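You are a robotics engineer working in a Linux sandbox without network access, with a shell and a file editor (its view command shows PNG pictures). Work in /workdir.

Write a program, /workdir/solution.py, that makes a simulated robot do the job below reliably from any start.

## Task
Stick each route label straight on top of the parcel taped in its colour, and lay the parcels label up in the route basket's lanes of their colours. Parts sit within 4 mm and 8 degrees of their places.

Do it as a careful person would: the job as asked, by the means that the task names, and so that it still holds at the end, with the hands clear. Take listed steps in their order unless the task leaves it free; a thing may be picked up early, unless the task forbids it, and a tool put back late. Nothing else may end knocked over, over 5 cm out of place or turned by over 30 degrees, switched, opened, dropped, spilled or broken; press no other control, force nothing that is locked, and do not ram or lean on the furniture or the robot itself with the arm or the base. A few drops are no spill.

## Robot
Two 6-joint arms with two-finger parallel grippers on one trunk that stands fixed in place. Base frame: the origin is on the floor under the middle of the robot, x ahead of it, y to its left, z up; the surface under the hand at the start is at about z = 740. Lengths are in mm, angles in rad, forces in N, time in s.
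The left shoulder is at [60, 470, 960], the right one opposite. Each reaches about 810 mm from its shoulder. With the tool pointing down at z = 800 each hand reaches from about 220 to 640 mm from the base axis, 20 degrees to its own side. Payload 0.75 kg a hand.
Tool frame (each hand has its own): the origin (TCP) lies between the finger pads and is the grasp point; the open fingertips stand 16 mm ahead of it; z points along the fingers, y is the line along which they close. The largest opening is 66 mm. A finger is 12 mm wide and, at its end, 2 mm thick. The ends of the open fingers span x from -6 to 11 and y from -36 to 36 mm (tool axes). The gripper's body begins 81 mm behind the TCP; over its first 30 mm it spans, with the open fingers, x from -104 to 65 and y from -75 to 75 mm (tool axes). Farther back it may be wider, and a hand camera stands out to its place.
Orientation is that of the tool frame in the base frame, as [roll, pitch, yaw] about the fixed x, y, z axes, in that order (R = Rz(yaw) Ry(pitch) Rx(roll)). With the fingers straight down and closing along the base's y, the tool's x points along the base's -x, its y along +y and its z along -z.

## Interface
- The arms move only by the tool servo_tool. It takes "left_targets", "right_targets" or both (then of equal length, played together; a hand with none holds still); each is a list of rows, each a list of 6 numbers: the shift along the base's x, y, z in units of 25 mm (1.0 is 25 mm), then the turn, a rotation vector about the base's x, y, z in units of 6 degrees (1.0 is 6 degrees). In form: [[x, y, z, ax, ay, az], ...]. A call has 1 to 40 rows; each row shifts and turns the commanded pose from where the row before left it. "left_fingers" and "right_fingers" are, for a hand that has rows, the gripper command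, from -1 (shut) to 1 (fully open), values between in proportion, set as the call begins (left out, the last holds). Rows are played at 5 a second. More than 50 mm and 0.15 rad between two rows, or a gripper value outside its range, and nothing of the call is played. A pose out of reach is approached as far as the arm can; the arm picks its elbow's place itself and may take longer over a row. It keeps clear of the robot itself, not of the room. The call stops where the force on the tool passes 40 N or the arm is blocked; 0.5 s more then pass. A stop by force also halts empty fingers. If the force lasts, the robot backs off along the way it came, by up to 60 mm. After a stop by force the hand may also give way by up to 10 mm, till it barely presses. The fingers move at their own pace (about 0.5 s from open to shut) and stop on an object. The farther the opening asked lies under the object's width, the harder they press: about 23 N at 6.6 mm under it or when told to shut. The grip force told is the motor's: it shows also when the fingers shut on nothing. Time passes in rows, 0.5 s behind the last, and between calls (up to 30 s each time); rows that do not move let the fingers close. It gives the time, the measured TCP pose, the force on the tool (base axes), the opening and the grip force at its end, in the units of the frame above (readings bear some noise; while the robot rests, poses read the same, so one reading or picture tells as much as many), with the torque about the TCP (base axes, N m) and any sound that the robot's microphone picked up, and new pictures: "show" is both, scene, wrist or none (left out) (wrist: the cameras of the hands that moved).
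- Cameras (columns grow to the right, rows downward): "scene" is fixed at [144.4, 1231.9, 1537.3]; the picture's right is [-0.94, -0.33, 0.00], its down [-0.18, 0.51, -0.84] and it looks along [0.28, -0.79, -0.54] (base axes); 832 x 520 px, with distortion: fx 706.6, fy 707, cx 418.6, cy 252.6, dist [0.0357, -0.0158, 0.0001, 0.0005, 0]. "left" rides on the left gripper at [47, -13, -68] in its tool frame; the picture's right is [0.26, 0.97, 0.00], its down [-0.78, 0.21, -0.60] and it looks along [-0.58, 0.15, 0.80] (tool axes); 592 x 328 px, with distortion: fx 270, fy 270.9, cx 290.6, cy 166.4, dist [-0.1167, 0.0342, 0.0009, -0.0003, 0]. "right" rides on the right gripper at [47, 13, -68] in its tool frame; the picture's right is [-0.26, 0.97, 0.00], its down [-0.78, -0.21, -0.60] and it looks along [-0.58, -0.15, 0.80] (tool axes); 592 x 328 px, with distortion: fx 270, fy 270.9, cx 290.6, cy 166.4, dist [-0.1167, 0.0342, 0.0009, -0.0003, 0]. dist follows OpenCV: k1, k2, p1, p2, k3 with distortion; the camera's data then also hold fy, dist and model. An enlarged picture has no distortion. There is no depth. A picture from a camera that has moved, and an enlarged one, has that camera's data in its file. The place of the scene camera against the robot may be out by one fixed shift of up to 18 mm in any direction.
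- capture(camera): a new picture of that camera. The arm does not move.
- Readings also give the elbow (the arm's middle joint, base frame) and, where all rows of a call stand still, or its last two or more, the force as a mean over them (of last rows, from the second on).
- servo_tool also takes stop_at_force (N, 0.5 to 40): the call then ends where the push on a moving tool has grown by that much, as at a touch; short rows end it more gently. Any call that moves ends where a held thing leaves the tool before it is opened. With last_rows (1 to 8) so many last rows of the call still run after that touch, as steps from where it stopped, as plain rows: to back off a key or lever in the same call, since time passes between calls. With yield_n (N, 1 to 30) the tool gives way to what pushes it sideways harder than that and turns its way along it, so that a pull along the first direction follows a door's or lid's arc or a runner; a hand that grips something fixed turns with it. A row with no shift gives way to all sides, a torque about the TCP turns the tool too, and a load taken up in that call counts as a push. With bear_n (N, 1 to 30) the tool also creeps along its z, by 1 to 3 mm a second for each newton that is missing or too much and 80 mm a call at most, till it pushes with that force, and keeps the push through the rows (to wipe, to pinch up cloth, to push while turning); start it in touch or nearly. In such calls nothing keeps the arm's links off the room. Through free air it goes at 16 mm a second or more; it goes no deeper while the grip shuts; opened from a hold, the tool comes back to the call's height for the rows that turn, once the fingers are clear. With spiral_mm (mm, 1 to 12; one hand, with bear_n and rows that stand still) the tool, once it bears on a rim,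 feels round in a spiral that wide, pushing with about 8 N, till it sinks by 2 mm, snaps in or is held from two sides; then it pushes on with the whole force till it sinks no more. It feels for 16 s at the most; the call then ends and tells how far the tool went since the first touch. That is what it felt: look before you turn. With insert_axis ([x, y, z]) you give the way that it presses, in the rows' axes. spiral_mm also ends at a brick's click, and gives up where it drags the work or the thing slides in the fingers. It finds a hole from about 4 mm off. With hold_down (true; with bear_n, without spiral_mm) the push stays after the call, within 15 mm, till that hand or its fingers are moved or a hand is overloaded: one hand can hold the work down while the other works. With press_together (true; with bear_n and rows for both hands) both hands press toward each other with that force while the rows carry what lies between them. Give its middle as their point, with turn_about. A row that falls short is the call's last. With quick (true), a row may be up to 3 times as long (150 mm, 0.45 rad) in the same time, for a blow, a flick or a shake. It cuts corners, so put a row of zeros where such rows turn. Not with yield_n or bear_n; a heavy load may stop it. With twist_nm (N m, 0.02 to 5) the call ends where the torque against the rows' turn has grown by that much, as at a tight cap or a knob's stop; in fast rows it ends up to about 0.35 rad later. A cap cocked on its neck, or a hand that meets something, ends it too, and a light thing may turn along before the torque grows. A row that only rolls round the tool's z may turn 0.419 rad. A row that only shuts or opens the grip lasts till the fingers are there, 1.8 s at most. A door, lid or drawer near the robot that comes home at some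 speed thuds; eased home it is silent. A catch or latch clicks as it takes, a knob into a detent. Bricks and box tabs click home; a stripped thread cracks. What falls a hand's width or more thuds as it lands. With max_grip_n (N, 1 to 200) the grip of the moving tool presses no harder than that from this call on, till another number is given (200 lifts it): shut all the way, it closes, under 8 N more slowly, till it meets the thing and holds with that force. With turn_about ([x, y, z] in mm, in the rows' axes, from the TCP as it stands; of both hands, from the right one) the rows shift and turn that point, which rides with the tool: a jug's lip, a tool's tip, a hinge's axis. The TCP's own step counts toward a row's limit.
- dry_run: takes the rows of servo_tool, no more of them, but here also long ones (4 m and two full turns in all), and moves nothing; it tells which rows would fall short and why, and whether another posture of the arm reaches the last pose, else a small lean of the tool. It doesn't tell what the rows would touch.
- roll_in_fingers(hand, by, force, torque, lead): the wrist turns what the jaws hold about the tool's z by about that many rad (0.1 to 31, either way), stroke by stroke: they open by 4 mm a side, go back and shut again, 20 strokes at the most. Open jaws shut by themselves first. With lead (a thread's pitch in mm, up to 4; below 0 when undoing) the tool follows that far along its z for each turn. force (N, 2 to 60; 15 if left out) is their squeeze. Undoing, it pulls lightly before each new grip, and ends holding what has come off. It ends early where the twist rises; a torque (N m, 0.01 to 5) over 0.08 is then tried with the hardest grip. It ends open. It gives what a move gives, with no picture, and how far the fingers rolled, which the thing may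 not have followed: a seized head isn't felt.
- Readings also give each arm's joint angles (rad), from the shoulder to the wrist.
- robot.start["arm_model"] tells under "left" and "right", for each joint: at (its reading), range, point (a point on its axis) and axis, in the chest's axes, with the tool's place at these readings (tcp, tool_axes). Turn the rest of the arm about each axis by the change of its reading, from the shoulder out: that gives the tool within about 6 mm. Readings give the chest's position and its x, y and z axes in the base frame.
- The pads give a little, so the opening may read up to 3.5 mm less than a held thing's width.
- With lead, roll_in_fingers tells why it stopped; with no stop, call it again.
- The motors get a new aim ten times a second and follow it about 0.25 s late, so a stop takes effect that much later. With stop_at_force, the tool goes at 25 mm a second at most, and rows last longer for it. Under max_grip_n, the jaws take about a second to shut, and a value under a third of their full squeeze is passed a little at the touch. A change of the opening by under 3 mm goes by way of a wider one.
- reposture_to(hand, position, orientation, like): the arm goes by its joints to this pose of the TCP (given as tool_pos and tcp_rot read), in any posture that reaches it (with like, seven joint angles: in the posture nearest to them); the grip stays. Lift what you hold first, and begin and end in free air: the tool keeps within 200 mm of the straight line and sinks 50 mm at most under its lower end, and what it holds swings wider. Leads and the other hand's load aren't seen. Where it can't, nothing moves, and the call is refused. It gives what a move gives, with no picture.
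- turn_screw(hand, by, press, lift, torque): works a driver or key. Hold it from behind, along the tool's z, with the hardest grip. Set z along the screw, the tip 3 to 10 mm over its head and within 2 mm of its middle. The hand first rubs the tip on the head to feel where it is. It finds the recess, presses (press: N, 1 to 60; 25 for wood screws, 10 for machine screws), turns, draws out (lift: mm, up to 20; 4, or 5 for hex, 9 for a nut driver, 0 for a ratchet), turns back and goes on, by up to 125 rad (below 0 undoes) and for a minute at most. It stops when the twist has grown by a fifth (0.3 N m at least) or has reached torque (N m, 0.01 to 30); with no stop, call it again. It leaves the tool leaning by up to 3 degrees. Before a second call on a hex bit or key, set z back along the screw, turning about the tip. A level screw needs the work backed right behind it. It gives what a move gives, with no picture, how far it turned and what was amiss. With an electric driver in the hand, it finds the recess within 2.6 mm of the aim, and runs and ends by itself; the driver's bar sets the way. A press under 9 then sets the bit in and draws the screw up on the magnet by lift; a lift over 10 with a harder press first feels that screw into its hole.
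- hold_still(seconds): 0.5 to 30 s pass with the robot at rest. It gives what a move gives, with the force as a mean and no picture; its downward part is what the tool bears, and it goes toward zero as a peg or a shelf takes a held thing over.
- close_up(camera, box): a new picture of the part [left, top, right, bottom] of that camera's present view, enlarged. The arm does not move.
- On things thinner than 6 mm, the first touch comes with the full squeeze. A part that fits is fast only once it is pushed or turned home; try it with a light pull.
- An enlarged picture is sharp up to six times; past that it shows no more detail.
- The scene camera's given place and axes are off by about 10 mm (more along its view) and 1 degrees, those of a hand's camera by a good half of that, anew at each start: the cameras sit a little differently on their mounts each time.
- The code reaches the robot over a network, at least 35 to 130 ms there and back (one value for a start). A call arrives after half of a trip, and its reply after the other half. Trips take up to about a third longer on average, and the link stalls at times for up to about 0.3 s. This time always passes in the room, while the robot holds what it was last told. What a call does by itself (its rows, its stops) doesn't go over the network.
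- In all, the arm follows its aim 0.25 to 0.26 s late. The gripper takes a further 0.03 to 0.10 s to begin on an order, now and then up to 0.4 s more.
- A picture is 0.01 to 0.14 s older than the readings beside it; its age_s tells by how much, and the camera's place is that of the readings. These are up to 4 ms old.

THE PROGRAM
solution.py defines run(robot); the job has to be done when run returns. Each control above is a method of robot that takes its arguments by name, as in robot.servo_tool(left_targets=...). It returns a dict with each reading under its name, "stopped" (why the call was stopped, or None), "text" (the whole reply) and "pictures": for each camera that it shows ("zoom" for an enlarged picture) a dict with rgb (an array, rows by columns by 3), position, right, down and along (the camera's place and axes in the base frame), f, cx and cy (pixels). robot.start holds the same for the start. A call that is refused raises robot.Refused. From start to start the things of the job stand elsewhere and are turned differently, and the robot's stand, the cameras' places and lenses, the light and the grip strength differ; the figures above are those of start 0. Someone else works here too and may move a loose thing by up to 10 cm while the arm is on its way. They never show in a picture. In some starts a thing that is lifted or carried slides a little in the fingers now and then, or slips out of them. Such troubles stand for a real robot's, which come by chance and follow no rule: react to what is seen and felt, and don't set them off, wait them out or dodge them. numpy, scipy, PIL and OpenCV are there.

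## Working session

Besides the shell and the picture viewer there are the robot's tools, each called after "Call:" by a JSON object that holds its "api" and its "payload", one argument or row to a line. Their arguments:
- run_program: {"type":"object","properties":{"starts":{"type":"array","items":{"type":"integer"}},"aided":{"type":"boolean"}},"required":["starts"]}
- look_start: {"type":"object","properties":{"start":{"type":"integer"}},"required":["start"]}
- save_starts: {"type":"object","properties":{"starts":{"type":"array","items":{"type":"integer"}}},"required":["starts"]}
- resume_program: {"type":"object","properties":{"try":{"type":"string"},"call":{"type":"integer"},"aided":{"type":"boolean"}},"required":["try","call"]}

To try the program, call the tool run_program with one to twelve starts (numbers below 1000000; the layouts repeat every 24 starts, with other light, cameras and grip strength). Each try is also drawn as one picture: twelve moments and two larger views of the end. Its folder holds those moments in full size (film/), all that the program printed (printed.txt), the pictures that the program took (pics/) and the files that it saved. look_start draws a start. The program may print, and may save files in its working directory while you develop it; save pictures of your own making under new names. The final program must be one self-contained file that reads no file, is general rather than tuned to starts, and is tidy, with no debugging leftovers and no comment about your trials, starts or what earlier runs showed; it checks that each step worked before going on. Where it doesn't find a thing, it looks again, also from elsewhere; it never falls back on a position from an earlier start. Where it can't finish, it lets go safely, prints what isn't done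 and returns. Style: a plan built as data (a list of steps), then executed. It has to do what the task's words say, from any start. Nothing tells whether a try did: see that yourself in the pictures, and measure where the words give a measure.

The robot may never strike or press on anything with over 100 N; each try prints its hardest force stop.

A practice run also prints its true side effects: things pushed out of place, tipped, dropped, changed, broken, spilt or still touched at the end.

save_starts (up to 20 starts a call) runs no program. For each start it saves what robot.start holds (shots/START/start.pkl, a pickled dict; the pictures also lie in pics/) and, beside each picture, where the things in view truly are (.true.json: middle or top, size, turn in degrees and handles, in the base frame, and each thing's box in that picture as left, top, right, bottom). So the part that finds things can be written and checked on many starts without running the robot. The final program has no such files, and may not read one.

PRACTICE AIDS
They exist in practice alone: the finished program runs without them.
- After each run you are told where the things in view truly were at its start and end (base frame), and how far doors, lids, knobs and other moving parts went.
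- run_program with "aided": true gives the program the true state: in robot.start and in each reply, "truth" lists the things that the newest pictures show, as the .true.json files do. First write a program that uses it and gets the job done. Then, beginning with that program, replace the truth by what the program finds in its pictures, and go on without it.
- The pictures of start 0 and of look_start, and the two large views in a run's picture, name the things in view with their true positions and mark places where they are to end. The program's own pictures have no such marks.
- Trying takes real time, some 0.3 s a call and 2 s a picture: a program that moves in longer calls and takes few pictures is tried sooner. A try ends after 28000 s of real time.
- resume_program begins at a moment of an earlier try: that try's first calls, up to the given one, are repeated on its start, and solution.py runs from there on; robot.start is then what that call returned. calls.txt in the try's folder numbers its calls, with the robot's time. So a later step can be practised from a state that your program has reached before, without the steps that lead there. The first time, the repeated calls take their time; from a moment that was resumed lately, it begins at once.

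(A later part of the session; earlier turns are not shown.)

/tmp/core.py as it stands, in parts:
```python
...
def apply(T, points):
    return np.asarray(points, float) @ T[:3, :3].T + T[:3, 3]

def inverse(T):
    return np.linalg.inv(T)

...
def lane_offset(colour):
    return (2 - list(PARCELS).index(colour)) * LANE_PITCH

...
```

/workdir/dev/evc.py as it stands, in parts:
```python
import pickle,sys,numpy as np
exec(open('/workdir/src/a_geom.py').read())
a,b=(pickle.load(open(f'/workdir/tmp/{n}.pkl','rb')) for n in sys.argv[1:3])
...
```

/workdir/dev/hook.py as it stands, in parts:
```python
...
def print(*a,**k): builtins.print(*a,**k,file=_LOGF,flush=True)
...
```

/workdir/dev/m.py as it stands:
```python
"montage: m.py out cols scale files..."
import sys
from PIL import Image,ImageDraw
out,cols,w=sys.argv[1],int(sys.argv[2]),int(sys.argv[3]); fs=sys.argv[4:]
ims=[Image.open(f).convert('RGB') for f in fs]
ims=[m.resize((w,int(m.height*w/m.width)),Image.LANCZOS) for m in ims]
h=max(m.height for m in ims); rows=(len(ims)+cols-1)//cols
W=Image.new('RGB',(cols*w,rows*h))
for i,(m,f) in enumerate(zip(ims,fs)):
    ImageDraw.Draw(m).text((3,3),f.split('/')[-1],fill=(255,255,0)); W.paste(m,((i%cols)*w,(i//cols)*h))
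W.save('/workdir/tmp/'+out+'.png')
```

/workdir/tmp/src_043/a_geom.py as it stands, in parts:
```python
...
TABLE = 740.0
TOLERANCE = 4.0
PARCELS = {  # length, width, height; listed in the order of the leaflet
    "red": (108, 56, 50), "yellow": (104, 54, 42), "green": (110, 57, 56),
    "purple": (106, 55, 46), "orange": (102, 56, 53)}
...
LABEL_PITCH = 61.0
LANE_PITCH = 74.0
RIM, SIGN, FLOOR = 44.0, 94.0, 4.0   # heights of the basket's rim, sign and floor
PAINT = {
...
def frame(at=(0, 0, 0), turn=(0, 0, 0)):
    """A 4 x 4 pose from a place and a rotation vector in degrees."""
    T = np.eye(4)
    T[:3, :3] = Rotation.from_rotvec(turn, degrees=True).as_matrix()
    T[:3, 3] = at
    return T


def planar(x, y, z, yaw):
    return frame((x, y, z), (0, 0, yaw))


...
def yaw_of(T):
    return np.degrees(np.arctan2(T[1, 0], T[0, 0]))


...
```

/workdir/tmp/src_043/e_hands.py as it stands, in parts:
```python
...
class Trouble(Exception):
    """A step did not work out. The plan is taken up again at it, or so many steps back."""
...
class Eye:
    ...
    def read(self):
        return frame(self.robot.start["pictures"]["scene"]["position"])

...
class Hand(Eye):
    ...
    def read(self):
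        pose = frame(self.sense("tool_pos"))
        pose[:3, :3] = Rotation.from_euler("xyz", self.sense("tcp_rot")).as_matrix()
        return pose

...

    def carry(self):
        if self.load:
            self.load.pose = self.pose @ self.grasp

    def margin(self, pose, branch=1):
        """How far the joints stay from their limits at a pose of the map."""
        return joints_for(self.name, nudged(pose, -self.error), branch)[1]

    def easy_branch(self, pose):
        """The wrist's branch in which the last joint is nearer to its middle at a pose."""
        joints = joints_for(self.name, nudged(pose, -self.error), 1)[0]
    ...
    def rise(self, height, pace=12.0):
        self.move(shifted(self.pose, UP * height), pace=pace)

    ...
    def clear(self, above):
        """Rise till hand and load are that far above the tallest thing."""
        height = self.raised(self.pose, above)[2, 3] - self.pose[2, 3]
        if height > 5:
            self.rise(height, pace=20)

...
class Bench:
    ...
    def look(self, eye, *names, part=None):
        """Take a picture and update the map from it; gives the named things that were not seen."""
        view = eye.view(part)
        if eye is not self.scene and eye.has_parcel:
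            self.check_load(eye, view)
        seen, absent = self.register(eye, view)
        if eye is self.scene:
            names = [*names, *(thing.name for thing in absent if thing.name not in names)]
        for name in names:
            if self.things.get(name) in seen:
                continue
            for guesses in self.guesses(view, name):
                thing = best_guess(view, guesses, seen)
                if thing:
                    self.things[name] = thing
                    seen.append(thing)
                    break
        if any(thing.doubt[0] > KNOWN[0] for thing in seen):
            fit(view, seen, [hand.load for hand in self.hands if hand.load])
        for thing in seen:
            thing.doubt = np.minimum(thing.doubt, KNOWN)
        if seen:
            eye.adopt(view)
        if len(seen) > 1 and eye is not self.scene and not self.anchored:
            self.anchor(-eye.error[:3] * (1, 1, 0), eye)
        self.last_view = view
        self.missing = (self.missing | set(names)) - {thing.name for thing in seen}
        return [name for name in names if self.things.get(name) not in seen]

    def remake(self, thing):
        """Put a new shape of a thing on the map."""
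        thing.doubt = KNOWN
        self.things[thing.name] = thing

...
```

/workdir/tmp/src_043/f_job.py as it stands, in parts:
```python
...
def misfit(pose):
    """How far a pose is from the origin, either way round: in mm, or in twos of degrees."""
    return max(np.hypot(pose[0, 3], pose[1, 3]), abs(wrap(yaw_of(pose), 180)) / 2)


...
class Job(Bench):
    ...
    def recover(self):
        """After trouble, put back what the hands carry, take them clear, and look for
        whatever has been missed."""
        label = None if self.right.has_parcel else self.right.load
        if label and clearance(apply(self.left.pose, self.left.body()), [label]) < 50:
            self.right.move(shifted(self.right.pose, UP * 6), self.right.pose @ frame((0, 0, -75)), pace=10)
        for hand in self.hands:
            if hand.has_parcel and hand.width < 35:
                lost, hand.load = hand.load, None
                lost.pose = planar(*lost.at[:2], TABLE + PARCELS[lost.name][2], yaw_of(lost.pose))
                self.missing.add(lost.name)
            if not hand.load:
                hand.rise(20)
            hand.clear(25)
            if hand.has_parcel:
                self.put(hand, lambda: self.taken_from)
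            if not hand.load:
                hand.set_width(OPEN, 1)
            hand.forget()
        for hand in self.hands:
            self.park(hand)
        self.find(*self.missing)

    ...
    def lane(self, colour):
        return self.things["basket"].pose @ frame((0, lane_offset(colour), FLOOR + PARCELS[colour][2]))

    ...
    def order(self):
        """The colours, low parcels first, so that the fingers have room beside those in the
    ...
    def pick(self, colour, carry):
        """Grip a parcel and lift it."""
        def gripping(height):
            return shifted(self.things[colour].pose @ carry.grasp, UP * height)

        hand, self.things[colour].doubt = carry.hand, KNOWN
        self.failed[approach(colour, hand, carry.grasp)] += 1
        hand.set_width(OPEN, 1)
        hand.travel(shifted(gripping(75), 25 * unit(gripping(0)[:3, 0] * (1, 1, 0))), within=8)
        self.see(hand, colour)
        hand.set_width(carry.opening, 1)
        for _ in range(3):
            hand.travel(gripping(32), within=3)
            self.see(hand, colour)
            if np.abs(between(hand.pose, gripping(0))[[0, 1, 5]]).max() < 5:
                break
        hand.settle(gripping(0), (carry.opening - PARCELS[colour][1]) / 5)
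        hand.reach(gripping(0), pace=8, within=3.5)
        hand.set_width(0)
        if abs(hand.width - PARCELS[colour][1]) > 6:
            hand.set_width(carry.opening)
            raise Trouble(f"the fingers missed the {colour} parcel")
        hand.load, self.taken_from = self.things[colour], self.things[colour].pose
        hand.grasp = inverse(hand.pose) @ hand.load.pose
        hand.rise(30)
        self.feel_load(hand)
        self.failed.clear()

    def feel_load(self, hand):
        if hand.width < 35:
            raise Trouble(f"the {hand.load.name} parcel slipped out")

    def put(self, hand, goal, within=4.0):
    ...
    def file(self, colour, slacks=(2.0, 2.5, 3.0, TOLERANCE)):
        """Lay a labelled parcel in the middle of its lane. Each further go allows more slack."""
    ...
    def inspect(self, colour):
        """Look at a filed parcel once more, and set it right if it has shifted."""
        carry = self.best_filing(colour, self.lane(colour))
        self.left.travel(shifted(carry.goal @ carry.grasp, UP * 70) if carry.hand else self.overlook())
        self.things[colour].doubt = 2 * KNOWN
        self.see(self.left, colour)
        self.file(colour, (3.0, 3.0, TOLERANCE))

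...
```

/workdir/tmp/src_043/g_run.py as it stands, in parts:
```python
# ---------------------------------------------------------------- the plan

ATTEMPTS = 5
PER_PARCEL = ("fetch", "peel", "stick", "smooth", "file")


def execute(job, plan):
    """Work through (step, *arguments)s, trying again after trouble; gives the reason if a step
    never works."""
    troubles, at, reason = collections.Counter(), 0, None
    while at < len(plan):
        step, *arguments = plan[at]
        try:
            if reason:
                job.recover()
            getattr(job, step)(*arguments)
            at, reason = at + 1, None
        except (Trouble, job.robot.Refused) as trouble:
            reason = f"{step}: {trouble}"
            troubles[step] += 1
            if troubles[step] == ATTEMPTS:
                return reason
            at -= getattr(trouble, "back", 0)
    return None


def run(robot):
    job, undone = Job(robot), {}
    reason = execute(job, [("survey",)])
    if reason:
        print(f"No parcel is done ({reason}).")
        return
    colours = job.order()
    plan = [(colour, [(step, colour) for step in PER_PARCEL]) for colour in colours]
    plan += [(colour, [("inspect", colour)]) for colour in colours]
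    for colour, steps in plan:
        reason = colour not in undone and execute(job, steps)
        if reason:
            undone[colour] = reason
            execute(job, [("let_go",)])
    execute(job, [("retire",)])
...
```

```bash
cd /workdir; sed -n 8,45p runs/043_start90/log.txt | cut -c1-300; echo ......; sed -n 290,330p runs/043_start90/log.txt | cut -c1-300; grep -h RESULT runs/043_start68/log.txt runs/043_start87/log.txt
```

```text
['red', 'yellow', 'purple', 'orange', 'green']
== fetch red t 22.0 c 11 wall 135
 L5 c12 scene missed [] err [ 8.6 -3.2  3.7  0.6  1.1 -0.2] bas:399/407~0.93 dis:314/328~0.90 gre:114/114~1.00 ora:64/68~0.94 red:99/99~1.00 pur:96/99~0.86 yel:103/103~1.00
 L6 c17 left missed [] err [0.  0.  1.3 0.5 2.5 5.2] gre:93/101~0.91 red:100/102~0.92
 L7 c21 left missed [] err [0.6 0.1 1.3 0.4 2.5 5.3] gre:27/27~1.00 red:86/86~1.00
      settle 2.0 [ 0.3  0.4 33.3  0.2] -> [ 0.3  0.4 33.3  0.2] 0 F [-4.6, 5.7, 0.9]
   [stop] 25 stopped in row 5 (left hand): the held thing left the tool; the commanded pose is now the measured one
!! fetch red Trouble('the red parcel slipped out') 
== recover t 67.3 c 29 wall 172
 L8 c36 scene missed [] err [-8.5 -7.5  4.1  0.6  1.1 -0.2] bas:539/555~0.92 dis:314/329~0.90 gre:114/114~1.00 ora:53/55~0.96 red:99/99~1.00 pur:97/99~0.91 yel:104/104~1.00
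== fetch red t 74.8 c 36 wall 183
 L9 c37 scene missed [] err [-8.3 -7.4  4.2  0.6  1.1 -0.2] bas:545/555~0.95 dis:314/329~0.90 gre:114/114~1.00 ora:53/55~0.96 red:99/99~1.00 pur:97/99~0.91 yel:104/104~1.00
 L10 c42 left missed [] err [-0.1  0.2  1.7  0.5  2.3  5.3] gre:86/95~0.89 red:93/97~0.80
 L11 c45 left missed [] err [ 0.5 -0.1  1.5  0.5  2.4  5.3] gre:28/28~1.00 red:86/86~1.00
      settle 2.0 [ 0.1  1.1 31.9 -0.1] -> [ 0.1  1.1 31.9 -0.1] 0 F [1.9, -2.3, 0.9]
   [stop] 54 stopped in row 3 (left hand): the held thing left the tool; the commanded pose is now the measured one
      HELD [  3.   -2.9 -10.5  -0.9  -0.5  -0.1] [0.845, 0.424, 0.0, 1.67, -0.031, 1.026, 1.559] time: 99.7
left_tool_pos: [357.2, 143.1, 859.0]
left_tcp_rot: [-3.123, 0.028, -2.443]
left_wrist_force: [0.2, 1.3, -3.4]
left_ft_torque: [-0.09, -0.03, -0.01]
left_width: 0.0
left_grip_force: 16.8
left_joint angles: [0.845, 0.424, 0.0, 1.67, -0.031, 1.026, 1.559]
left_elbow: [178.0, 336.9, 1209.1]
right_tool_pos: [59.4, -781.2, 1042.9]
right_tcp_rot: [3.14, 0.005, 1.567]
right_wrist_force: [-0.2, -0.7, -0.1]
right_ft_torque: [-0.01, 0.05, 0.0]
right_width: 66.0
right_grip_force: 0.1
right_joint angles: [-1.573, -0.161, 0.0, 1.808, 0.002, 1.489, 0.0]
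right_elbow: [60.0, -480.9, 1266.1]
left joints allow a turn about the tool's z of: [4.538, -1.396]
chest position: [0.2, -0.1, 959.8]
chest axe
!! fetch red Trouble('the left hand was held up on its way') 
== recover t 99.7 c 54 wall 214
......
== fetch green t 779.6 c 587 wall 1290
 L152 c588 scene missed [] err [-12.4  -9.7   1.5   0.8   0.8  -0.3] bas:141/143~0.97 dis:165/179~0.70 gre:114/114~1.00 red:81/149~0.53
 L153 c596 right missed [] err [-5.   0.9  1.6  0.6 -0.7  3.4] dis:71/76~0.86 gre:101/103~0.91 ora:67/83~0.70 pur:66/99~0.67
 L154 c599 right missed [] err [-6.2  0.5  0.6  0.6 -1.   3.5] dis:33/35~0.91 gre:91/91~1.00
      settle 1.8 [-2.1 -1.3 31.3  0.6] -> [ 0.9  1.4 32.2  0. ] 2 F [0.4, 1.8, 1.6]
   [stop] 604 stopped in row 3 (right hand): the held thing left the tool; the commanded pose is now the measured one
!! fetch green Trouble('the green parcel slipped out') 
== recover t 807.7 c 604 wall 1324
 L155 c613 scene missed [] err [-12.8 -10.6  -0.1   0.9   0.8  -0.2] bas:325/338~0.95 dis:165/179~0.70 gre:114/114~1.00 ora:91/143~0.55 red:87/149~0.57 yel:102/165~0.62
== fetch green t 817.7 c 613 wall 1335
 L156 c614 scene missed [] err [-13.7 -10.9  -0.1   0.9   0.7  -0.2] bas:328/338~0.98 dis:165/179~0.70 gre:114/114~1.00 ora:96/143~0.55 red:91/149~0.57 yel:103/165~0.64
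 L157 c618 right missed [] err [-4.4  0.7  1.7  0.5 -0.6  3.6] dis:70/77~0.81 gre:100/101~0.95 ora:77/110~0.55 pur:86/117~0.74
 L158 c621 right missed [] err [-5.9 -0.   0.6  0.9 -1.1  3.6] dis:27/30~0.86 gre:91/91~1.00
      settle 1.8 [-3.  -1.9 29.8  0.3] -> [-0.8  0.2 30.9  0.2] 1 F [0.4, 0.1, 2.7]
   [stop] 626 stopped in row 3 (right hand): the held thing left the tool; the commanded pose is now the measured one
      HELD [ 8.7 55.  34.4  0.9  0.1 35.7] [0.983, 0.679, 0.0, 1.365, 0.01, 1.126, 0.356] time: 837.5
left_tool_pos: [335.1, 400.7, 1001.4]
left_tcp_rot: [-3.131, 0.038, 3.053]
left_wrist_force: [0.7, -0.1, -0.2]
left_ft_torque: [-0.01, 0.01, 0.03]
left_width: 66.0
left_grip_force: 0.1
left_joint angles: [0.243, -0.253, 0.0, 2.039, 0.005, 1.316, 0.152]
left_elbow: [43.0, 474.0, 1265.0]
right_tool_pos: [334.0, -56.0, 819.9]
right_tcp_rot: [-3.14, -0.028, -2.52]
right_wrist_force: [4.8, 7.0, -1.6]
right_ft_torque: [0.0, 0.06, 0.05]
right_width: 0.0
right_grip_force: 14.3
right_joint angles: [0.983, 0.679, 0.0, 1.365, 0.01, 1.126, 0.356]
right_elbow: [189.9, -274.9, 1155.8]
right joints allow a turn about the tool's z of: [2.618, -3.316]
chest position: [0.2, -0.1, 959.8]
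chest axes
!! fetch green Trouble('the right hand was held up on its way') 
== recover t 837.5 c 626 wall 1362
 L159 c635 scene missed [] err [-15.1 -11.2  -0.4   0.9   0.7  -0.2] bas:324/395~0.95 dis:165/179~0.70 gre:114/114~1.00 ora:92/143~0.53 red:95/149~0.58 yel:101/165~0.62
== fetch green t 847.4 c 635 wall 1374
 L160 c636 scene missed [] err [-15.5 -11.4  -0.4   0.9   0.6  -0.2] bas:321/335~0.95 dis:166/179~0.72 gre:114/114~1.00 ora:91/143~0.53 red:95/149~0.60 yel:101/165~0.64
 L161 c640 left missed [] err [-1.3  2.6  2.3  1.1  2.1  4.6] dis:26/31~0.77 gre:103/103~1.00 ora:52/55~0.84
RESULT green label None lane None own [-0.9 -0.5]
RESULT red label None lane None own [-0.4 -0.6]
RESULT yellow label None lane None own [1.8 0.8]
RESULT purple label None lane None own [0.  0.2]
RESULT orange label None lane None own [ 0.  -2.1]
RESULT green label None lane None own [-1.1  0.9]
RESULT red label None lane None own [-0.2 -0.6]
RESULT yellow label None lane None own [1.9 1.2]
RESULT purple label None lane None own [-0.   1.1]
RESULT orange label None lane None own [-0.5 -2. ]
RESULT red label None lane None own [0.5 1.1]
RESULT yellow label None lane None own [-1.8 -0.4]
RESULT purple label None lane None own [-0.5 -0.6]
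RESULT orange label None lane None own [ 2.  -0.5]
RESULT green label None lane None own [-0.9 -0.7]
RESULT red label None lane None own [-0.5  0.2]
RESULT yellow label None lane None own [-1.9 -0.4]
RESULT purple label None lane None own [-1.  -0.4]
RESULT orange label None lane None own [ 2.6 -0.1]
RESULT green label None lane None own [-1.  -0.5]
```

```bash
cd /workdir; cat > /tmp/t43.txt <<'E'
68 +2.1,-0.3 +3.4,+1.6 -0.2,+2.0 +0.4,+0.8 -1.0,-1.7
72 +0.4,+0.7 -0.6,+1.5 +1.2,+0.8 +0.2,+1.6 +1.0,+1.1
73 +0.4,+0.9 +2.2,+0.6 +2.1,-0.8 +0.8,-0.3 +0.4,+0.2
74 -0.0,-1.2 +0.6,-0.2 +0.0,+0.0 -0.7,-0.8 -0.1,+0.2
75 +0.7,+0.4 +1.4,+0.5 +1.1,+0.9 -0.3,+0.3 -0.5,+0.6
76 -0.2,-0.0 +0.2,-0.9 -1.3,+0.6 -0.8,-0.3 -1.4,-1.6
80 +1.1,-0.3 +1.6,-0.6 +1.1,-0.9 +0.4,+0.8 -0.1,-0.6
81 -1.4,+0.1 +0.6,-0.6 +0.0,+0.0 -0.3,-0.3 +2.3,+0.2
84 +1.6,-0.0 +0.3,-1.0 +0.0,+0.0 -0.3,-0.0 -2.6,-1.0
85 +1.0,-1.0 +1.0,-1.0 +2.0,+1.0 -1.0,+0.0 +1.0,+0.0
87 -0.3,-0.0 -1.2,+0.2 +0.0,+0.0 +0.3,-0.5 +3.5,-0.2
90 +0.8,+1.1 +1.4,+1.1 +0.9,+2.0 -0.4,-0.1 -0.8,-1.1
E
python3 - <<'P'
import numpy as np,re,glob
C='red yellow green purple orange'.split(); rows=[]
for l in open('/tmp/t43.txt'):
    w=l.split(); s=int(w[0]); T=np.array([x.split(',') for x in w[1:]],float); own={}; first={}
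    for r in open(f'/workdir/runs/043_start{s}/log.txt'):
        if r.startswith('RESULT'):
            v=np.array(r.split('own [')[1].strip(' ]\n').split(),float); own[r.split()[1]]=v; first.setdefault(r.split()[1],v)
    O=np.array([own[c] for c in C]); D=T-O
    print(s,'turned' if s%24 in (2,4,10,11,12,16,17) else '      ','own',np.hypot(*O.T).round(1),'first',np.array([np.hypot(*first[c]) for c in C]).round(1),'dx',D[:,0].round(1),'dy',D[:,1].round(1)); rows.append((s%24 in (2,4,10,11,12,16,17),D))
for run in sorted(glob.glob('/workdir/runs/042_start*')):
    s=int(run.split('start')[1]); d={}
    for r in open(run+'/log.txt'):
        if r.startswith('RESULT') and 'lane None' not in r:
            t=np.array(r.split('lane [')[1].split(']')[0].split(),float)[:2]; v=np.array(r.split('own [')[1].strip(' ]\n').split(),float); d[r.split()[1]]=t-v
    if len(d)==5:
        D=np.array([d[c] for c in C]); print(s,'turned' if s%24 in (2,4,10,11,12,16,17) else '      ','dx',D[:,0].round(1),'dy',D[:,1].round(1)); rows.append((s%24 in (2,4,10,11,12,16,17),D))
for t in (0,1):
    A=np.array([D for k,D in rows if k==t]); print(t,len(A),'mean',A.mean(0).round(2).T,'sd',A.std(0).round(2).T,sep='\n')
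P
```

```text
68        own [0.6 2.2 1.4 1.1 2.1] first [0.7 2.  1.  0.2 2.1] dx [ 2.3  1.5  0.9  0.4 -0.5] dy [ 0.3  0.4  1.1 -0.3  0.3]
72        own [1.7 1.4 1.4 1.5 0.4] first [1.2 1.  0.7 0.9 0.8] dx [-0.3 -0.2  0.4  0.5  1.4] dy [-0.9  0.2 -0.4  0.1  1. ]
73        own [1.  1.  0.8 0.9 0.5] first [1.6 0.9 0.9 1.1 0.6] dx [0.8 1.2 1.5 1.5 0.6] dy [ 0.   0.3 -0.2  0.3 -0.3]
74 turned own [0.6 0.5 0.8 1.1 0.5] first [0.5 0.2 1.5 1.1 1.3] dx [-0.3  0.1 -0.7 -0.7 -0.4] dy [-0.7 -0.4  0.3  0.3  0.6]
75        own [0.5 0.9 0.5 0.8 0.2] first [0.9 0.4 0.8 0.3 0.4] dx [ 1.2  0.7  1.2  0.4 -0.7] dy [ 0.6 -0.1  0.4  0.   0.5]
76 turned own [0.9 1.5 1.1 0.6 1.8] first [0.3 1.  1.2 0.9 1.7] dx [ 0.3 -0.2 -0.7 -1.  -2.2] dy [ 0.8  0.5 -0.3  0.3  0. ]
80        own [1.1 0.7 1.4 0.4 1. ] first [0.8 0.7 1.3 0.2 1.2] dx [1.6 1.  1.7 0.3 0. ] dy [ 0.7 -0.3  0.4  0.4  0.4]
81        own [1.9 1.5 1.1 0.5 1.1] first [2.5 1.5 1.2 0.3 1. ] dx [ 0.4 -0.8  1.1 -0.1  1.2] dy [-0.5 -0.2 -0.1 -0.8  0.2]
84 turned own [0.6 1.5 0.5 0.5 1.6] first [0.6 1.  0.7 0.2 1.1] dx [ 1.  -0.1  0.3  0.1 -1.5] dy [-0.2  0.4  0.4  0.3  0.2]
85        own [1.3 0.8 0.7 1.2 1. ] first [1.1 1.1 0.6 0.7 1. ] dx [ 1.6  0.8  1.6 -0.3  0.4] dy [ 0.1 -0.2  0.4 -1.   0.8]
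87        own [0.5 1.9 1.1 1.1 2.6] first [1.2 1.8 1.1 0.8 2.1] dx [0.2 0.7 1.  1.3 0.9] dy [-0.2  0.6  0.5 -0.1 -0.1]
90        own [0.7 1.  1.3 1.  1.5] first [1.1 0.3 0.9 1.2 1.7] dx [ 1.3  1.2  0.9  0.6 -0.3] dy [0.6 0.1 0.7 0.1 0.3]
10 turned dx [0.6 0.  0.8 0.5 0.4] dy [-0.5  0.  -0.6 -0.9 -0.1]
17 turned dx [0.5 1.1 0.3 0.  0.2] dy [-0.3 -0.2 -0.1 -0.3  0.6]
29        dx [0.9 1.  1.4 0.5 0.9] dy [-0.3 -0.5 -0.4 -0.3  0.1]
34 turned dx [0.3 0.4 0.6 1.1 0.6] dy [2.8 1.  2.1 1.2 0.8]
35 turned dx [ 1.6  0.3  0.5  0.6 -0.8] dy [ 0.1  0.2  0.7 -0.1  0. ]
38        dx [0.  0.7 2.2 3.2 2.7] dy [-0.3 -0.7 -0.2  0.1  0.1]
40 turned dx [ 1.9  1.1  0.1 -0.2 -0.8] dy [-1.   0.   0.8 -0.8  0.3]
41 turned dx [0.9 0.5 0.2 0.2 0.2] dy [0.6 0.7 0.  0.2 0.8]
47        dx [-0.2  0.7  1.1  0.5  1.7] dy [-0.6  0.2  0.3  0.3  1.2]
6        dx [-0.2  0.   0.8  0.6  1.3] dy [ 0.2 -0.1 -0.1  0.5  0. ]
7        dx [0.5 0.8 1.3 2.1 0.7] dy [-0.3 -0.1  0.1  0.3  1.4]
0
14
mean
[[ 0.72  0.66  1.22  0.82  0.74]
 [-0.04 -0.03  0.18 -0.03  0.42]]
sd
[[0.77 0.59 0.43 0.89 0.89]
 [0.47 0.34 0.42 0.42 0.49]]
1
9
mean
[[ 0.76  0.36  0.16  0.07 -0.48]
 [ 0.18  0.24  0.37  0.02  0.36]]
sd
[[0.64 0.45 0.5  0.61 0.89]
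 [1.08 0.42 0.75 0.61 0.33]]
```

```bash
cd /workdir; grep -n -B7 -A6 '^!!' runs/043_start87/log.txt | cut -c1-220; echo; grep -B8 -A5 '^!! stick' runs/043_start75/log.txt runs/043_start90/log.txt -h | cut -c1-220; echo; grep -B8 -A6 '^!!' runs/043_start81/log.txt | cut -c1-220; sed -n 1,3p runs/043_start81/calls.txt | cut -c1-200
```

```text
22- L13 c45 right missed [] err [-2.2 -2.4 -0.1  2.7  1.1 -1.4] gre:16/16~1.00 dis:134/160~0.91 red:49/49~1.00
23- L14 c47 right missed [] err [-2.7 -2.5  0.1  2.9  0.9 -1.3] dis:97/115~0.84 red:46/46~1.00
24- L15 c50 right missed [] err [-3.8 -1.7 -1.   3.5 -0.  -0.9] gre:20/29~0.69 dis:36/37~0.93
25-== stick red t 80.8 c 50 wall 167
26- L16 c54 right missed [] err [-1.9 -5.9  4.9  2.3  2.4 -1.2] bas:103/114~0.89 red:103/104~0.99
27- L17 c57 left missed [] err [ 3.2 -5.8  9.6 -3.8  4.2  2.7] red:62/79~0.18
28- L18 c59 left missed [] err [ 3.2 -5.8  8.8 -3.7  4.   2.7] red:104/106~0.98
29:!! stick red Trouble('the red has been moved') 
30-== recover t 91.1 c 59 wall 189
31- L19 c66 scene missed [] err [ 8.4  5.7 11.9 -0.2  0.9  0.1] bas:379/386~1.00 red:71/75~0.85 yel:118/119~0.99 pur:123/123~1.00 ora:125/125~1.00 dis:22/23~0.99
32-== stick red t 102.8 c 66 wall 208
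33-== fetch red t 102.8 c 66 wall 208
34- L20 c67 scene missed [] err [ 8.7  5.3 12.6 -0.2  1.   0.1] bas:378/386~1.00 red:70/75~0.81 yel:118/119~0.99 pur:123/123~1.00 ora:125/125~1.00 dis:22/23~0.99
35- L21 c70 left missed [] err [-4.7  1.2  2.  -2.9  4.   2.7] red:96/96~1.00 ora:46/46~1.00
--
68-   label on parcel [-0.5 -0.9] 0.1 m54/54 p134/136 true None
69- L39 c145 left missed [] err [-3.3 -0.2  0.6 -1.7  3.9  3.2] red:136/136~1.00 ora:31/41~0.73
70-   label on parcel [-0.5 -0.8] -0.1 m81/81 p136/136 true None
71-== file red t 207.4 c 145 wall 356
72-   [short] 147 left hand out of reach, approached as far as the arm can: row 25 (row 25: joint 2 at its end (1 is at the shoulder)
73- L40 c149 left missed [] err [13.   3.4 18.  -5.2 -2.2  0.4] bas:201/232~0.98 yel:74/74~1.00 ora:20/20~1.00
74- L41 c152 left missed ['basket'] err [13.   3.4 18.  -5.2 -2.2  0.4] bas:201/232~0.98
75:!! file red Trouble('the left camera does not see the basket where it was') 
76-== recover t 218.1 c 152 wall 370
77- L42 c158 scene missed [] err [ 8.3  5.5 13.5 -0.2  1.   0.2] bas:172/179~0.99 yel:118/119~0.99 pur:123/123~1.00 ora:125/125~1.00 dis:154/157~0.98
78-== file red t 224.6 c 158 wall 376
79- L43 c161 left missed [] err [ 0.4  2.6 -1.8 -5.4  1.1  0.7] bas:187/219~0.97 yel:80/80~1.00 ora:19/19~1.00
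80- L44 c163 left missed [] err [ 0.3  2.3 -2.1 -5.5  1.2  1.1] bas:153/175~0.97 yel:55/59~0.93 ora:16/16~1.00
81- L45 c169 left missed [] err [-3.6  2.7 -0.1 -1.2  4.4  2.9] red:137/149~0.82 gre:78/78~1.00 dis:25/31~0.69

 L78 c306 right missed [] err [ 6.5 12.5  5.  -0.9 -1.8  5. ] dis:35/50~0.91 gre:39/40~0.97 pur:50/50~1.00
 L79 c308 right missed [] err [ 6.3 12.9  3.9 -1.1 -1.9  5. ] dis:34/50~0.88 gre:21/21~1.00 pur:46/46~1.00
 L80 c311 right missed [] err [ 6.5 11.7  5.3 -1.5 -3.   4.4] dis:39/39~1.00 gre:36/38~0.94
== stick purple t 429.1 c 311 wall 712
 L81 c315 right missed [] err [-5.8  8.1  3.5 -0.7 -2.1  3.9] bas:94/99~0.99 pur:109/114~0.95
 L82 c318 left missed [] err [ 0.7 -0.3 -1.2  1.7  1.  -1.4] bas:36/36~1.00 pur:71/71~1.00 ora:48/54~0.88
 L83 c320 left missed [] err [ 0.8 -0.8 -1.3  1.7  1.3 -1.5] pur:64/66~0.96 ora:38/43~0.87
 L84 c322true None
!! stick purple Trouble('the purple parcel is no longer under its label') 
== recover t 442.2 c 322 wall 738
 L85 c330 scene missed [] err [-10.9   8.8  20.8  -0.1   0.8   0.2] bas:233/248~0.83 dis:96/98~0.98 red:108/119~0.99 yel:110/131~0.92 gre:138/139~0.96 pur:50/59~0.85 ora:125/125~1.00
== stick purple t 454.8 c 330 wall 760
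== fetch purple t 454.8 c 330 wall 760
 L86 c331 scene missed [] err [-10.2   9.   21.3  -0.1   0.9   0.2] bas:233/248~0.83 dis:96/98~0.98 red:109/119~0.99 yel:108/131~0.90 gre:138/139~0.96 pur:83/92~0.90 ora:125/125~1.00
--
 L82 c323 right missed [] err [-4.5 -6.1  2.5 -3.9 -0.8  1.7] dis:32/47~0.74 pur:53/53~1.00
 L83 c325 right missed [] err [-4.7 -6.6  2.8 -3.7 -0.9  1.8] dis:33/49~0.87 pur:48/48~1.00
 L84 c328 right missed [] err [-6.7 -7.4  0.9 -4.  -0.9  1.5] dis:37/37~1.00
== stick purple t 449.9 c 328 wall 740
 L85 c332 right missed [] err [-6.2 -9.1 -1.3 -3.4 -2.1  1.2] bas:115/139~0.76 pur:109/112~0.97 yel:31/49~0.57
 L86 c335 left missed [] err [-3.1 -3.   4.4  1.1  3.5  4. ] bas:73/77~0.95 pur:75/76~0.98
 L87 c337 left missed [] err [-3.5 -4.2  4.7  1.1  3.3  4.3] bas:26/26~1.00 pur:91/103~0.65
 L88 c340true None
!! stick purple Trouble('the purple parcel is no longer under its label') 
== recover t 464.1 c 340 wall 766
 L89 c348 scene missed [] err [-9.7 -8.5  3.   0.7  1.  -0.3] bas:440/449~0.96 dis:201/216~0.80 gre:114/114~1.00 ora:44/48~0.91 red:86/149~0.55 pur:63/63~1.00 yel:106/165~0.64
== stick purple t 477.1 c 348 wall 795
== fetch purple t 477.1 c 348 wall 795
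 L90 c349 scene missed [] err [-10.3  -9.1   2.8   0.7   1.   -0.2] bas:437/446~0.96 dis:202/216~0.80 gre:114/114~1.00 ora:47/50~0.93 red:87/149~0.57 pur:99/99~1.00 yel:104/165~0.64

   label on parcel [-0.3  0.5] 0.3 m82/82 p140/141 true None
== file red t 375.9 c 251 wall 629
 L66 c254 left missed [] err [ 3.5  2.4  1.2 -3.5 -2.2  3.4] yel:126/133~0.85 bas:127/179~0.94 ora:40/40~1.00
 L67 c256 left missed [] err [ 3.   2.5  0.4 -3.7 -2.5  3.7] yel:94/97~0.92 bas:96/142~0.91 ora:22/22~1.00
 L68 c262 left missed [] err [-3.4  1.  -2.  -3.   0.2  3.1] dis:92/95~0.93 gre:43/47~0.84 red:139/149~0.85
 L69 c266 left missed [] err [-3.4  1.7 -3.  -2.8  0.3  3.3] dis:41/42~0.95 gre:24/24~1.00 red:132/139~0.88
      settle 2.0 [-0.8  0.3 31.1  0.4] -> [-0.8  0.3 31.1  0.4] 0 F [-7.1, 10.0, 0.7]
   [stop] 270 stopped in row 5 (left hand): the held thing left the tool; the commanded pose is now the measured one
!! file red Trouble('the red parcel slipped out') 
== recover t 409.1 c 274 wall 669
 L70 c279 scene missed [] err [-16.7  -0.7  19.5  -0.7   0.3  -0.1] dis:251/254~0.97 yel:122/132~0.96 gre:138/139~0.98 red:172/175~1.00 bas:309/359~0.78 pur:117/123~0.77
== file red t 413.7 c 279 wall 678
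 L71 c282 left missed [] err [ 3.6  2.9  1.6 -3.6 -2.4  3.5] yel:127/129~0.94 bas:132/176~0.96 ora:31/32~0.97
 L72 c284 left missed [] err [ 3.1  2.8 -0.  -3.8 -2.5  3.8] yel:84/85~0.94 bas:85/127~0.91 ora:20/20~1.00
 L73 c290 left missed [] err [-3.6  1.6 -3.5 -3.1  0.1  3.1] dis:81/86~0.86 gre:25/27~0.86 red:142/148~0.90
1 0.1 s capture
2 0.4 s capture
3 0.9 s capture
```

```bash
cd /workdir; python3 dev/m.py a 3 560 runs/043_start87/L041_*.jpg runs/043_start75/L083_*.jpg runs/043_start75/L084_*.jpg runs/043_start90/L087_*.jpg runs/043_start90/L088_*.jpg runs/043_start81/L070_*.jpg
```

```text
(no output)
```

View /workdir/tmp/a.png

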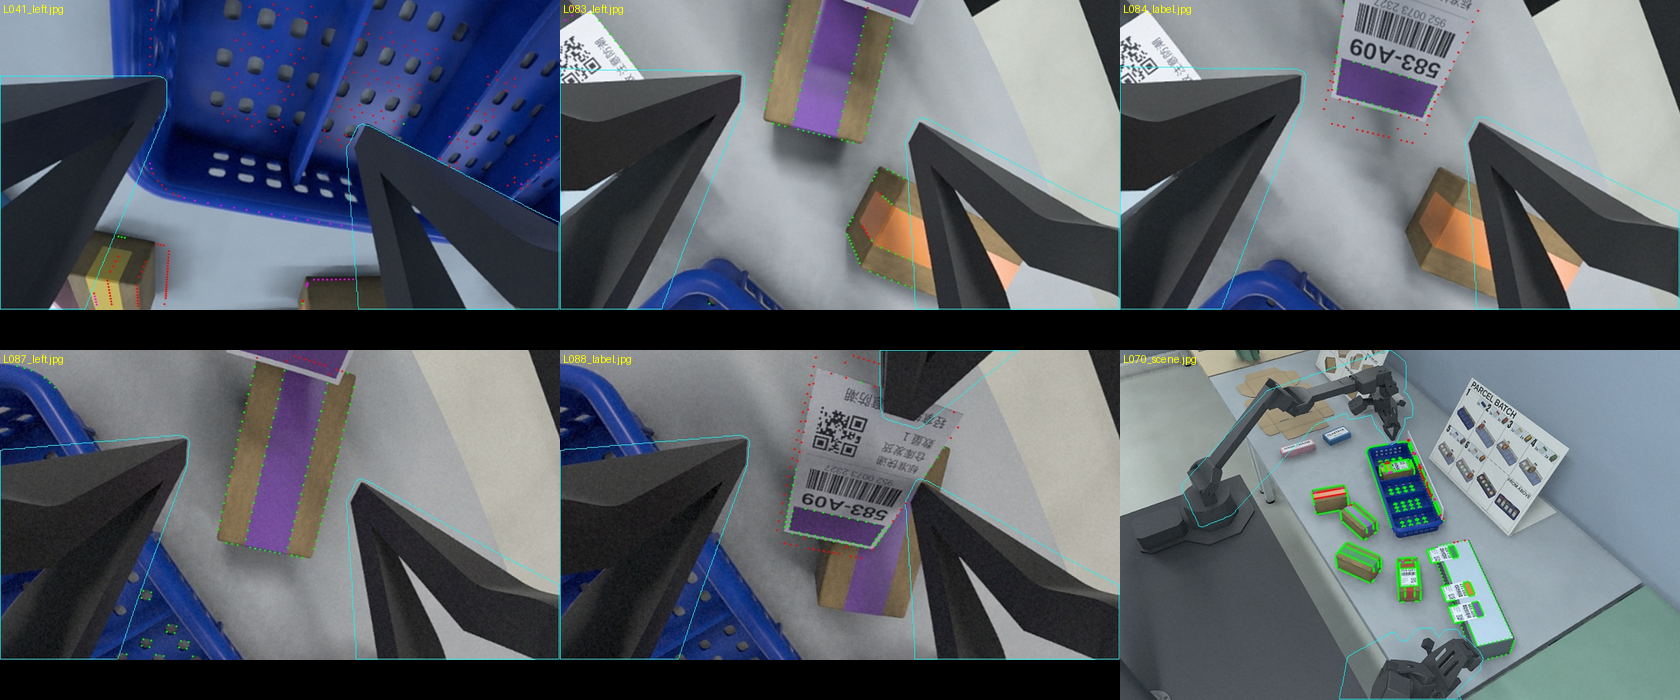

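```bash
cd /workdir; python3 - <<'P'
def sub(f,a,b,n=1):
    s=open(f).read(); assert s.count(a)==n,(f,a,s.count(a)); open(f,'w').write(s.replace(a,b))
E,J,G,A='src/e_hands.py','src/f_job.py','src/g_run.py','src/a_geom.py'
sub(E,'''    def carry(self):
        if self.load:
            self.load.pose = self.pose @ self.grasp
''','''    def carry(self):
        """Keep the load with the hand on the map, or leave it where it has slipped out."""
        if self.load:
            self.load.pose = self.pose @ self.grasp
        if self.has_parcel and self.width < 35:
            lost, self.load = self.load, None
            lost.pose = planar(*lost.at[:2], TABLE + PARCELS[lost.name][2], yaw_of(lost.pose))
            self.bench.missing.add(lost.name)
            raise Trouble(f"the {lost.name} parcel slipped out")
''')
sub(J,'''            if hand.has_parcel and hand.width < 35:
                lost, hand.load = hand.load, None
                lost.pose = planar(*lost.at[:2], TABLE + PARCELS[lost.name][2], yaw_of(lost.pose))
                self.missing.add(lost.name)
''','')
sub(J,'''        hand.rise(30)
        self.feel_load(hand)
        self.failed.clear()

    def feel_load(self, hand):
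        if hand.width < 35:
            raise Trouble(f"the {hand.load.name} parcel slipped out")
''','''        hand.rise(30)
        self.failed.clear()
''')
sub(J,"            self.feel_load(hand)\n","")
sub(J,"        self.feel_load(hand)\n","",2)
sub(J,"self.file(colour, (3.0, 3.0, TOLERANCE))","self.file(colour, (2.5, 3.0, TOLERANCE))")
sub(J,'''        return self.things["basket"].pose @ frame((0, lane_offset(colour), FLOOR + PARCELS[colour][2]))''',
      '''        return self.things["basket"].pose @ frame((LANE_X, lane_offset(colour), FLOOR + PARCELS[colour][2]))''')
sub(A,"LANE_PITCH = 74.0\n","LANE_PITCH, LANE_X = 74.0, -0.5      # the lanes' spacing, and their middle across the basket\n")
s=open(A).read()
open(A,'w').write('''"""Stick each route label on the parcel of its colour and lay the parcels in their lanes.

The things are found by fitting their edges to the pictures. The same fits tell where the soft
arms truly are, so each approach is corrected from the hands' cameras. For each parcel: a hand
brings it to where both reach, the right one peels the label and lays it on under the left one's
camera, and the left one presses it on, dabs it flat and takes the parcel to its lane.
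"""
'''+s)
open(G,'w').write('''# ---------------------------------------------------------------- the plan

ATTEMPTS = 6
PER_PARCEL = ("fetch", "peel", "stick", "smooth", "file")


def make_plan(colours):
    """The job as a list of (colour, steps); each step names a method of Job and its arguments."""
    return ([(colour, [(step, colour) for step in PER_PARCEL]) for colour in colours]
            + [(colour, [("inspect", colour)]) for colour in colours])


def execute(job, steps):
    """Work through steps, trying again after trouble; gives the reason if one never works."""
    troubles, at, reason = collections.Counter(), 0, None
    while at < len(steps):
        step, *arguments = steps[at]
        try:
            if reason:
                job.recover()
            getattr(job, step)(*arguments)
            at, reason = at + 1, None
        except (Trouble, job.robot.Refused) as trouble:
            reason = f"{step}: {trouble}"
            troubles[step] += 1
            if troubles[step] == ATTEMPTS:
                return reason
            at -= getattr(trouble, "back", 0)
    return None


def run(robot):
    job, undone = Job(robot), {}
    reason = execute(job, [("survey",)])
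    if reason:
        print(f"No parcel is done ({reason}).")
        return
    for colour, steps in make_plan(job.order()):
        reason = colour not in undone and execute(job, steps)
        if reason:
            undone[colour] = reason
            execute(job, [("let_go",)])
    execute(job, [("retire",)])
    for colour, place in job.stuck.items():
        if misfit(place) > TOLERANCE:
            undone.setdefault(colour, "its label is not straight on its middle")
    for colour, reason in undone.items():
        print(f"The {colour} parcel is not done ({reason}).")
''')
P
grep -n "feel_load" src/*.py dev/hook.py; sed -n '/def put/,/def stroke/p;/def recover/,/# ---- choosing/p' src/f_job.py
```

```text
    def recover(self):
        """After trouble, put back what the hands carry, take them clear, and look for
        whatever has been missed."""
        label = None if self.right.has_parcel else self.right.load
        if label and clearance(apply(self.left.pose, self.left.body()), [label]) < 50:
            self.right.move(shifted(self.right.pose, UP * 6), self.right.pose @ frame((0, 0, -75)), pace=10)
        for hand in self.hands:
            if not hand.load:
                hand.rise(20)
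            hand.clear(25)
            if hand.has_parcel:
                self.put(hand, lambda: self.taken_from)
            if not hand.load:
                hand.set_width(OPEN, 1)
            hand.forget()
        for hand in self.hands:
            self.park(hand)
        self.find(*self.missing)

    # ---- choosing how to go about it
    def put(self, hand, goal, within=4.0):
        """Set the held parcel down at goal(), let go and rise."""
        def holding(height):
            return shifted(goal() @ inverse(hand.grasp), UP * height)

        colour = hand.load.name
        hand.travel(holding(66))
        for height in (52, 24, 10):
            hand.reach(holding(height), pace=12, within=3)
            self.look(hand)
        hand.settle(holding(0), 2.5)
        hand.move(holding(-3.5), pace=3)
        self.look(hand)
        hand.settle(holding(0), within)
        hand.load.pose = planar(*hand.load.at[:2], goal()[2, 3], yaw_of(hand.load.pose))
        hand.load.doubt, hand.load = 2 * KNOWN, None
        hand.set_width(PARCELS[colour][1] + 5)
        hand.rise(55, pace=10)
        hand.set_width(OPEN)
        self.see(hand, colour)

    def stroke(self, colour):
```

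```bash
cd /workdir; python3 - <<'P'
def sub(f,a,b,n=1):
    s=open(f).read(); assert s.count(a)==n,(f,a,s.count(a)); open(f,'w').write(s.replace(a,b))
E='src/e_hands.py'
sub(E,'''            lost.pose = planar(*lost.at[:2], TABLE + PARCELS[lost.name][2], yaw_of(lost.pose))
''','''            self.bench.rest(lost)
''')
sub(E,'''                    self.things[name] = thing
                    seen.append(thing)
''','''                    self.things[name] = thing
                    seen.append(thing)
                    if name in PARCELS:
                        self.rest(thing)
''')
sub(E,'''    def remake(self, thing):
''','''    def rest(self, parcel):
        """Stand a parcel level on the map, on the bench or on the basket's floor."""
        basket = self.things.get("basket")
        inside = basket is not None and (np.abs(apply(inverse(basket.pose), parcel.at)[:2]) < (70, 190)).all()
        parcel.pose = planar(*parcel.at[:2], TABLE + FLOOR * inside + PARCELS[parcel.name][2], yaw_of(parcel.pose))

    def remake(self, thing):
''')
sub('src/f_job.py','''        hand.load.pose = planar(*hand.load.at[:2], goal()[2, 3], yaw_of(hand.load.pose))
''','''        self.rest(hand.load)
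''')
P
dev/b.sh x5; cp -r src tmp/src_044
```

```text
1989 lines
```

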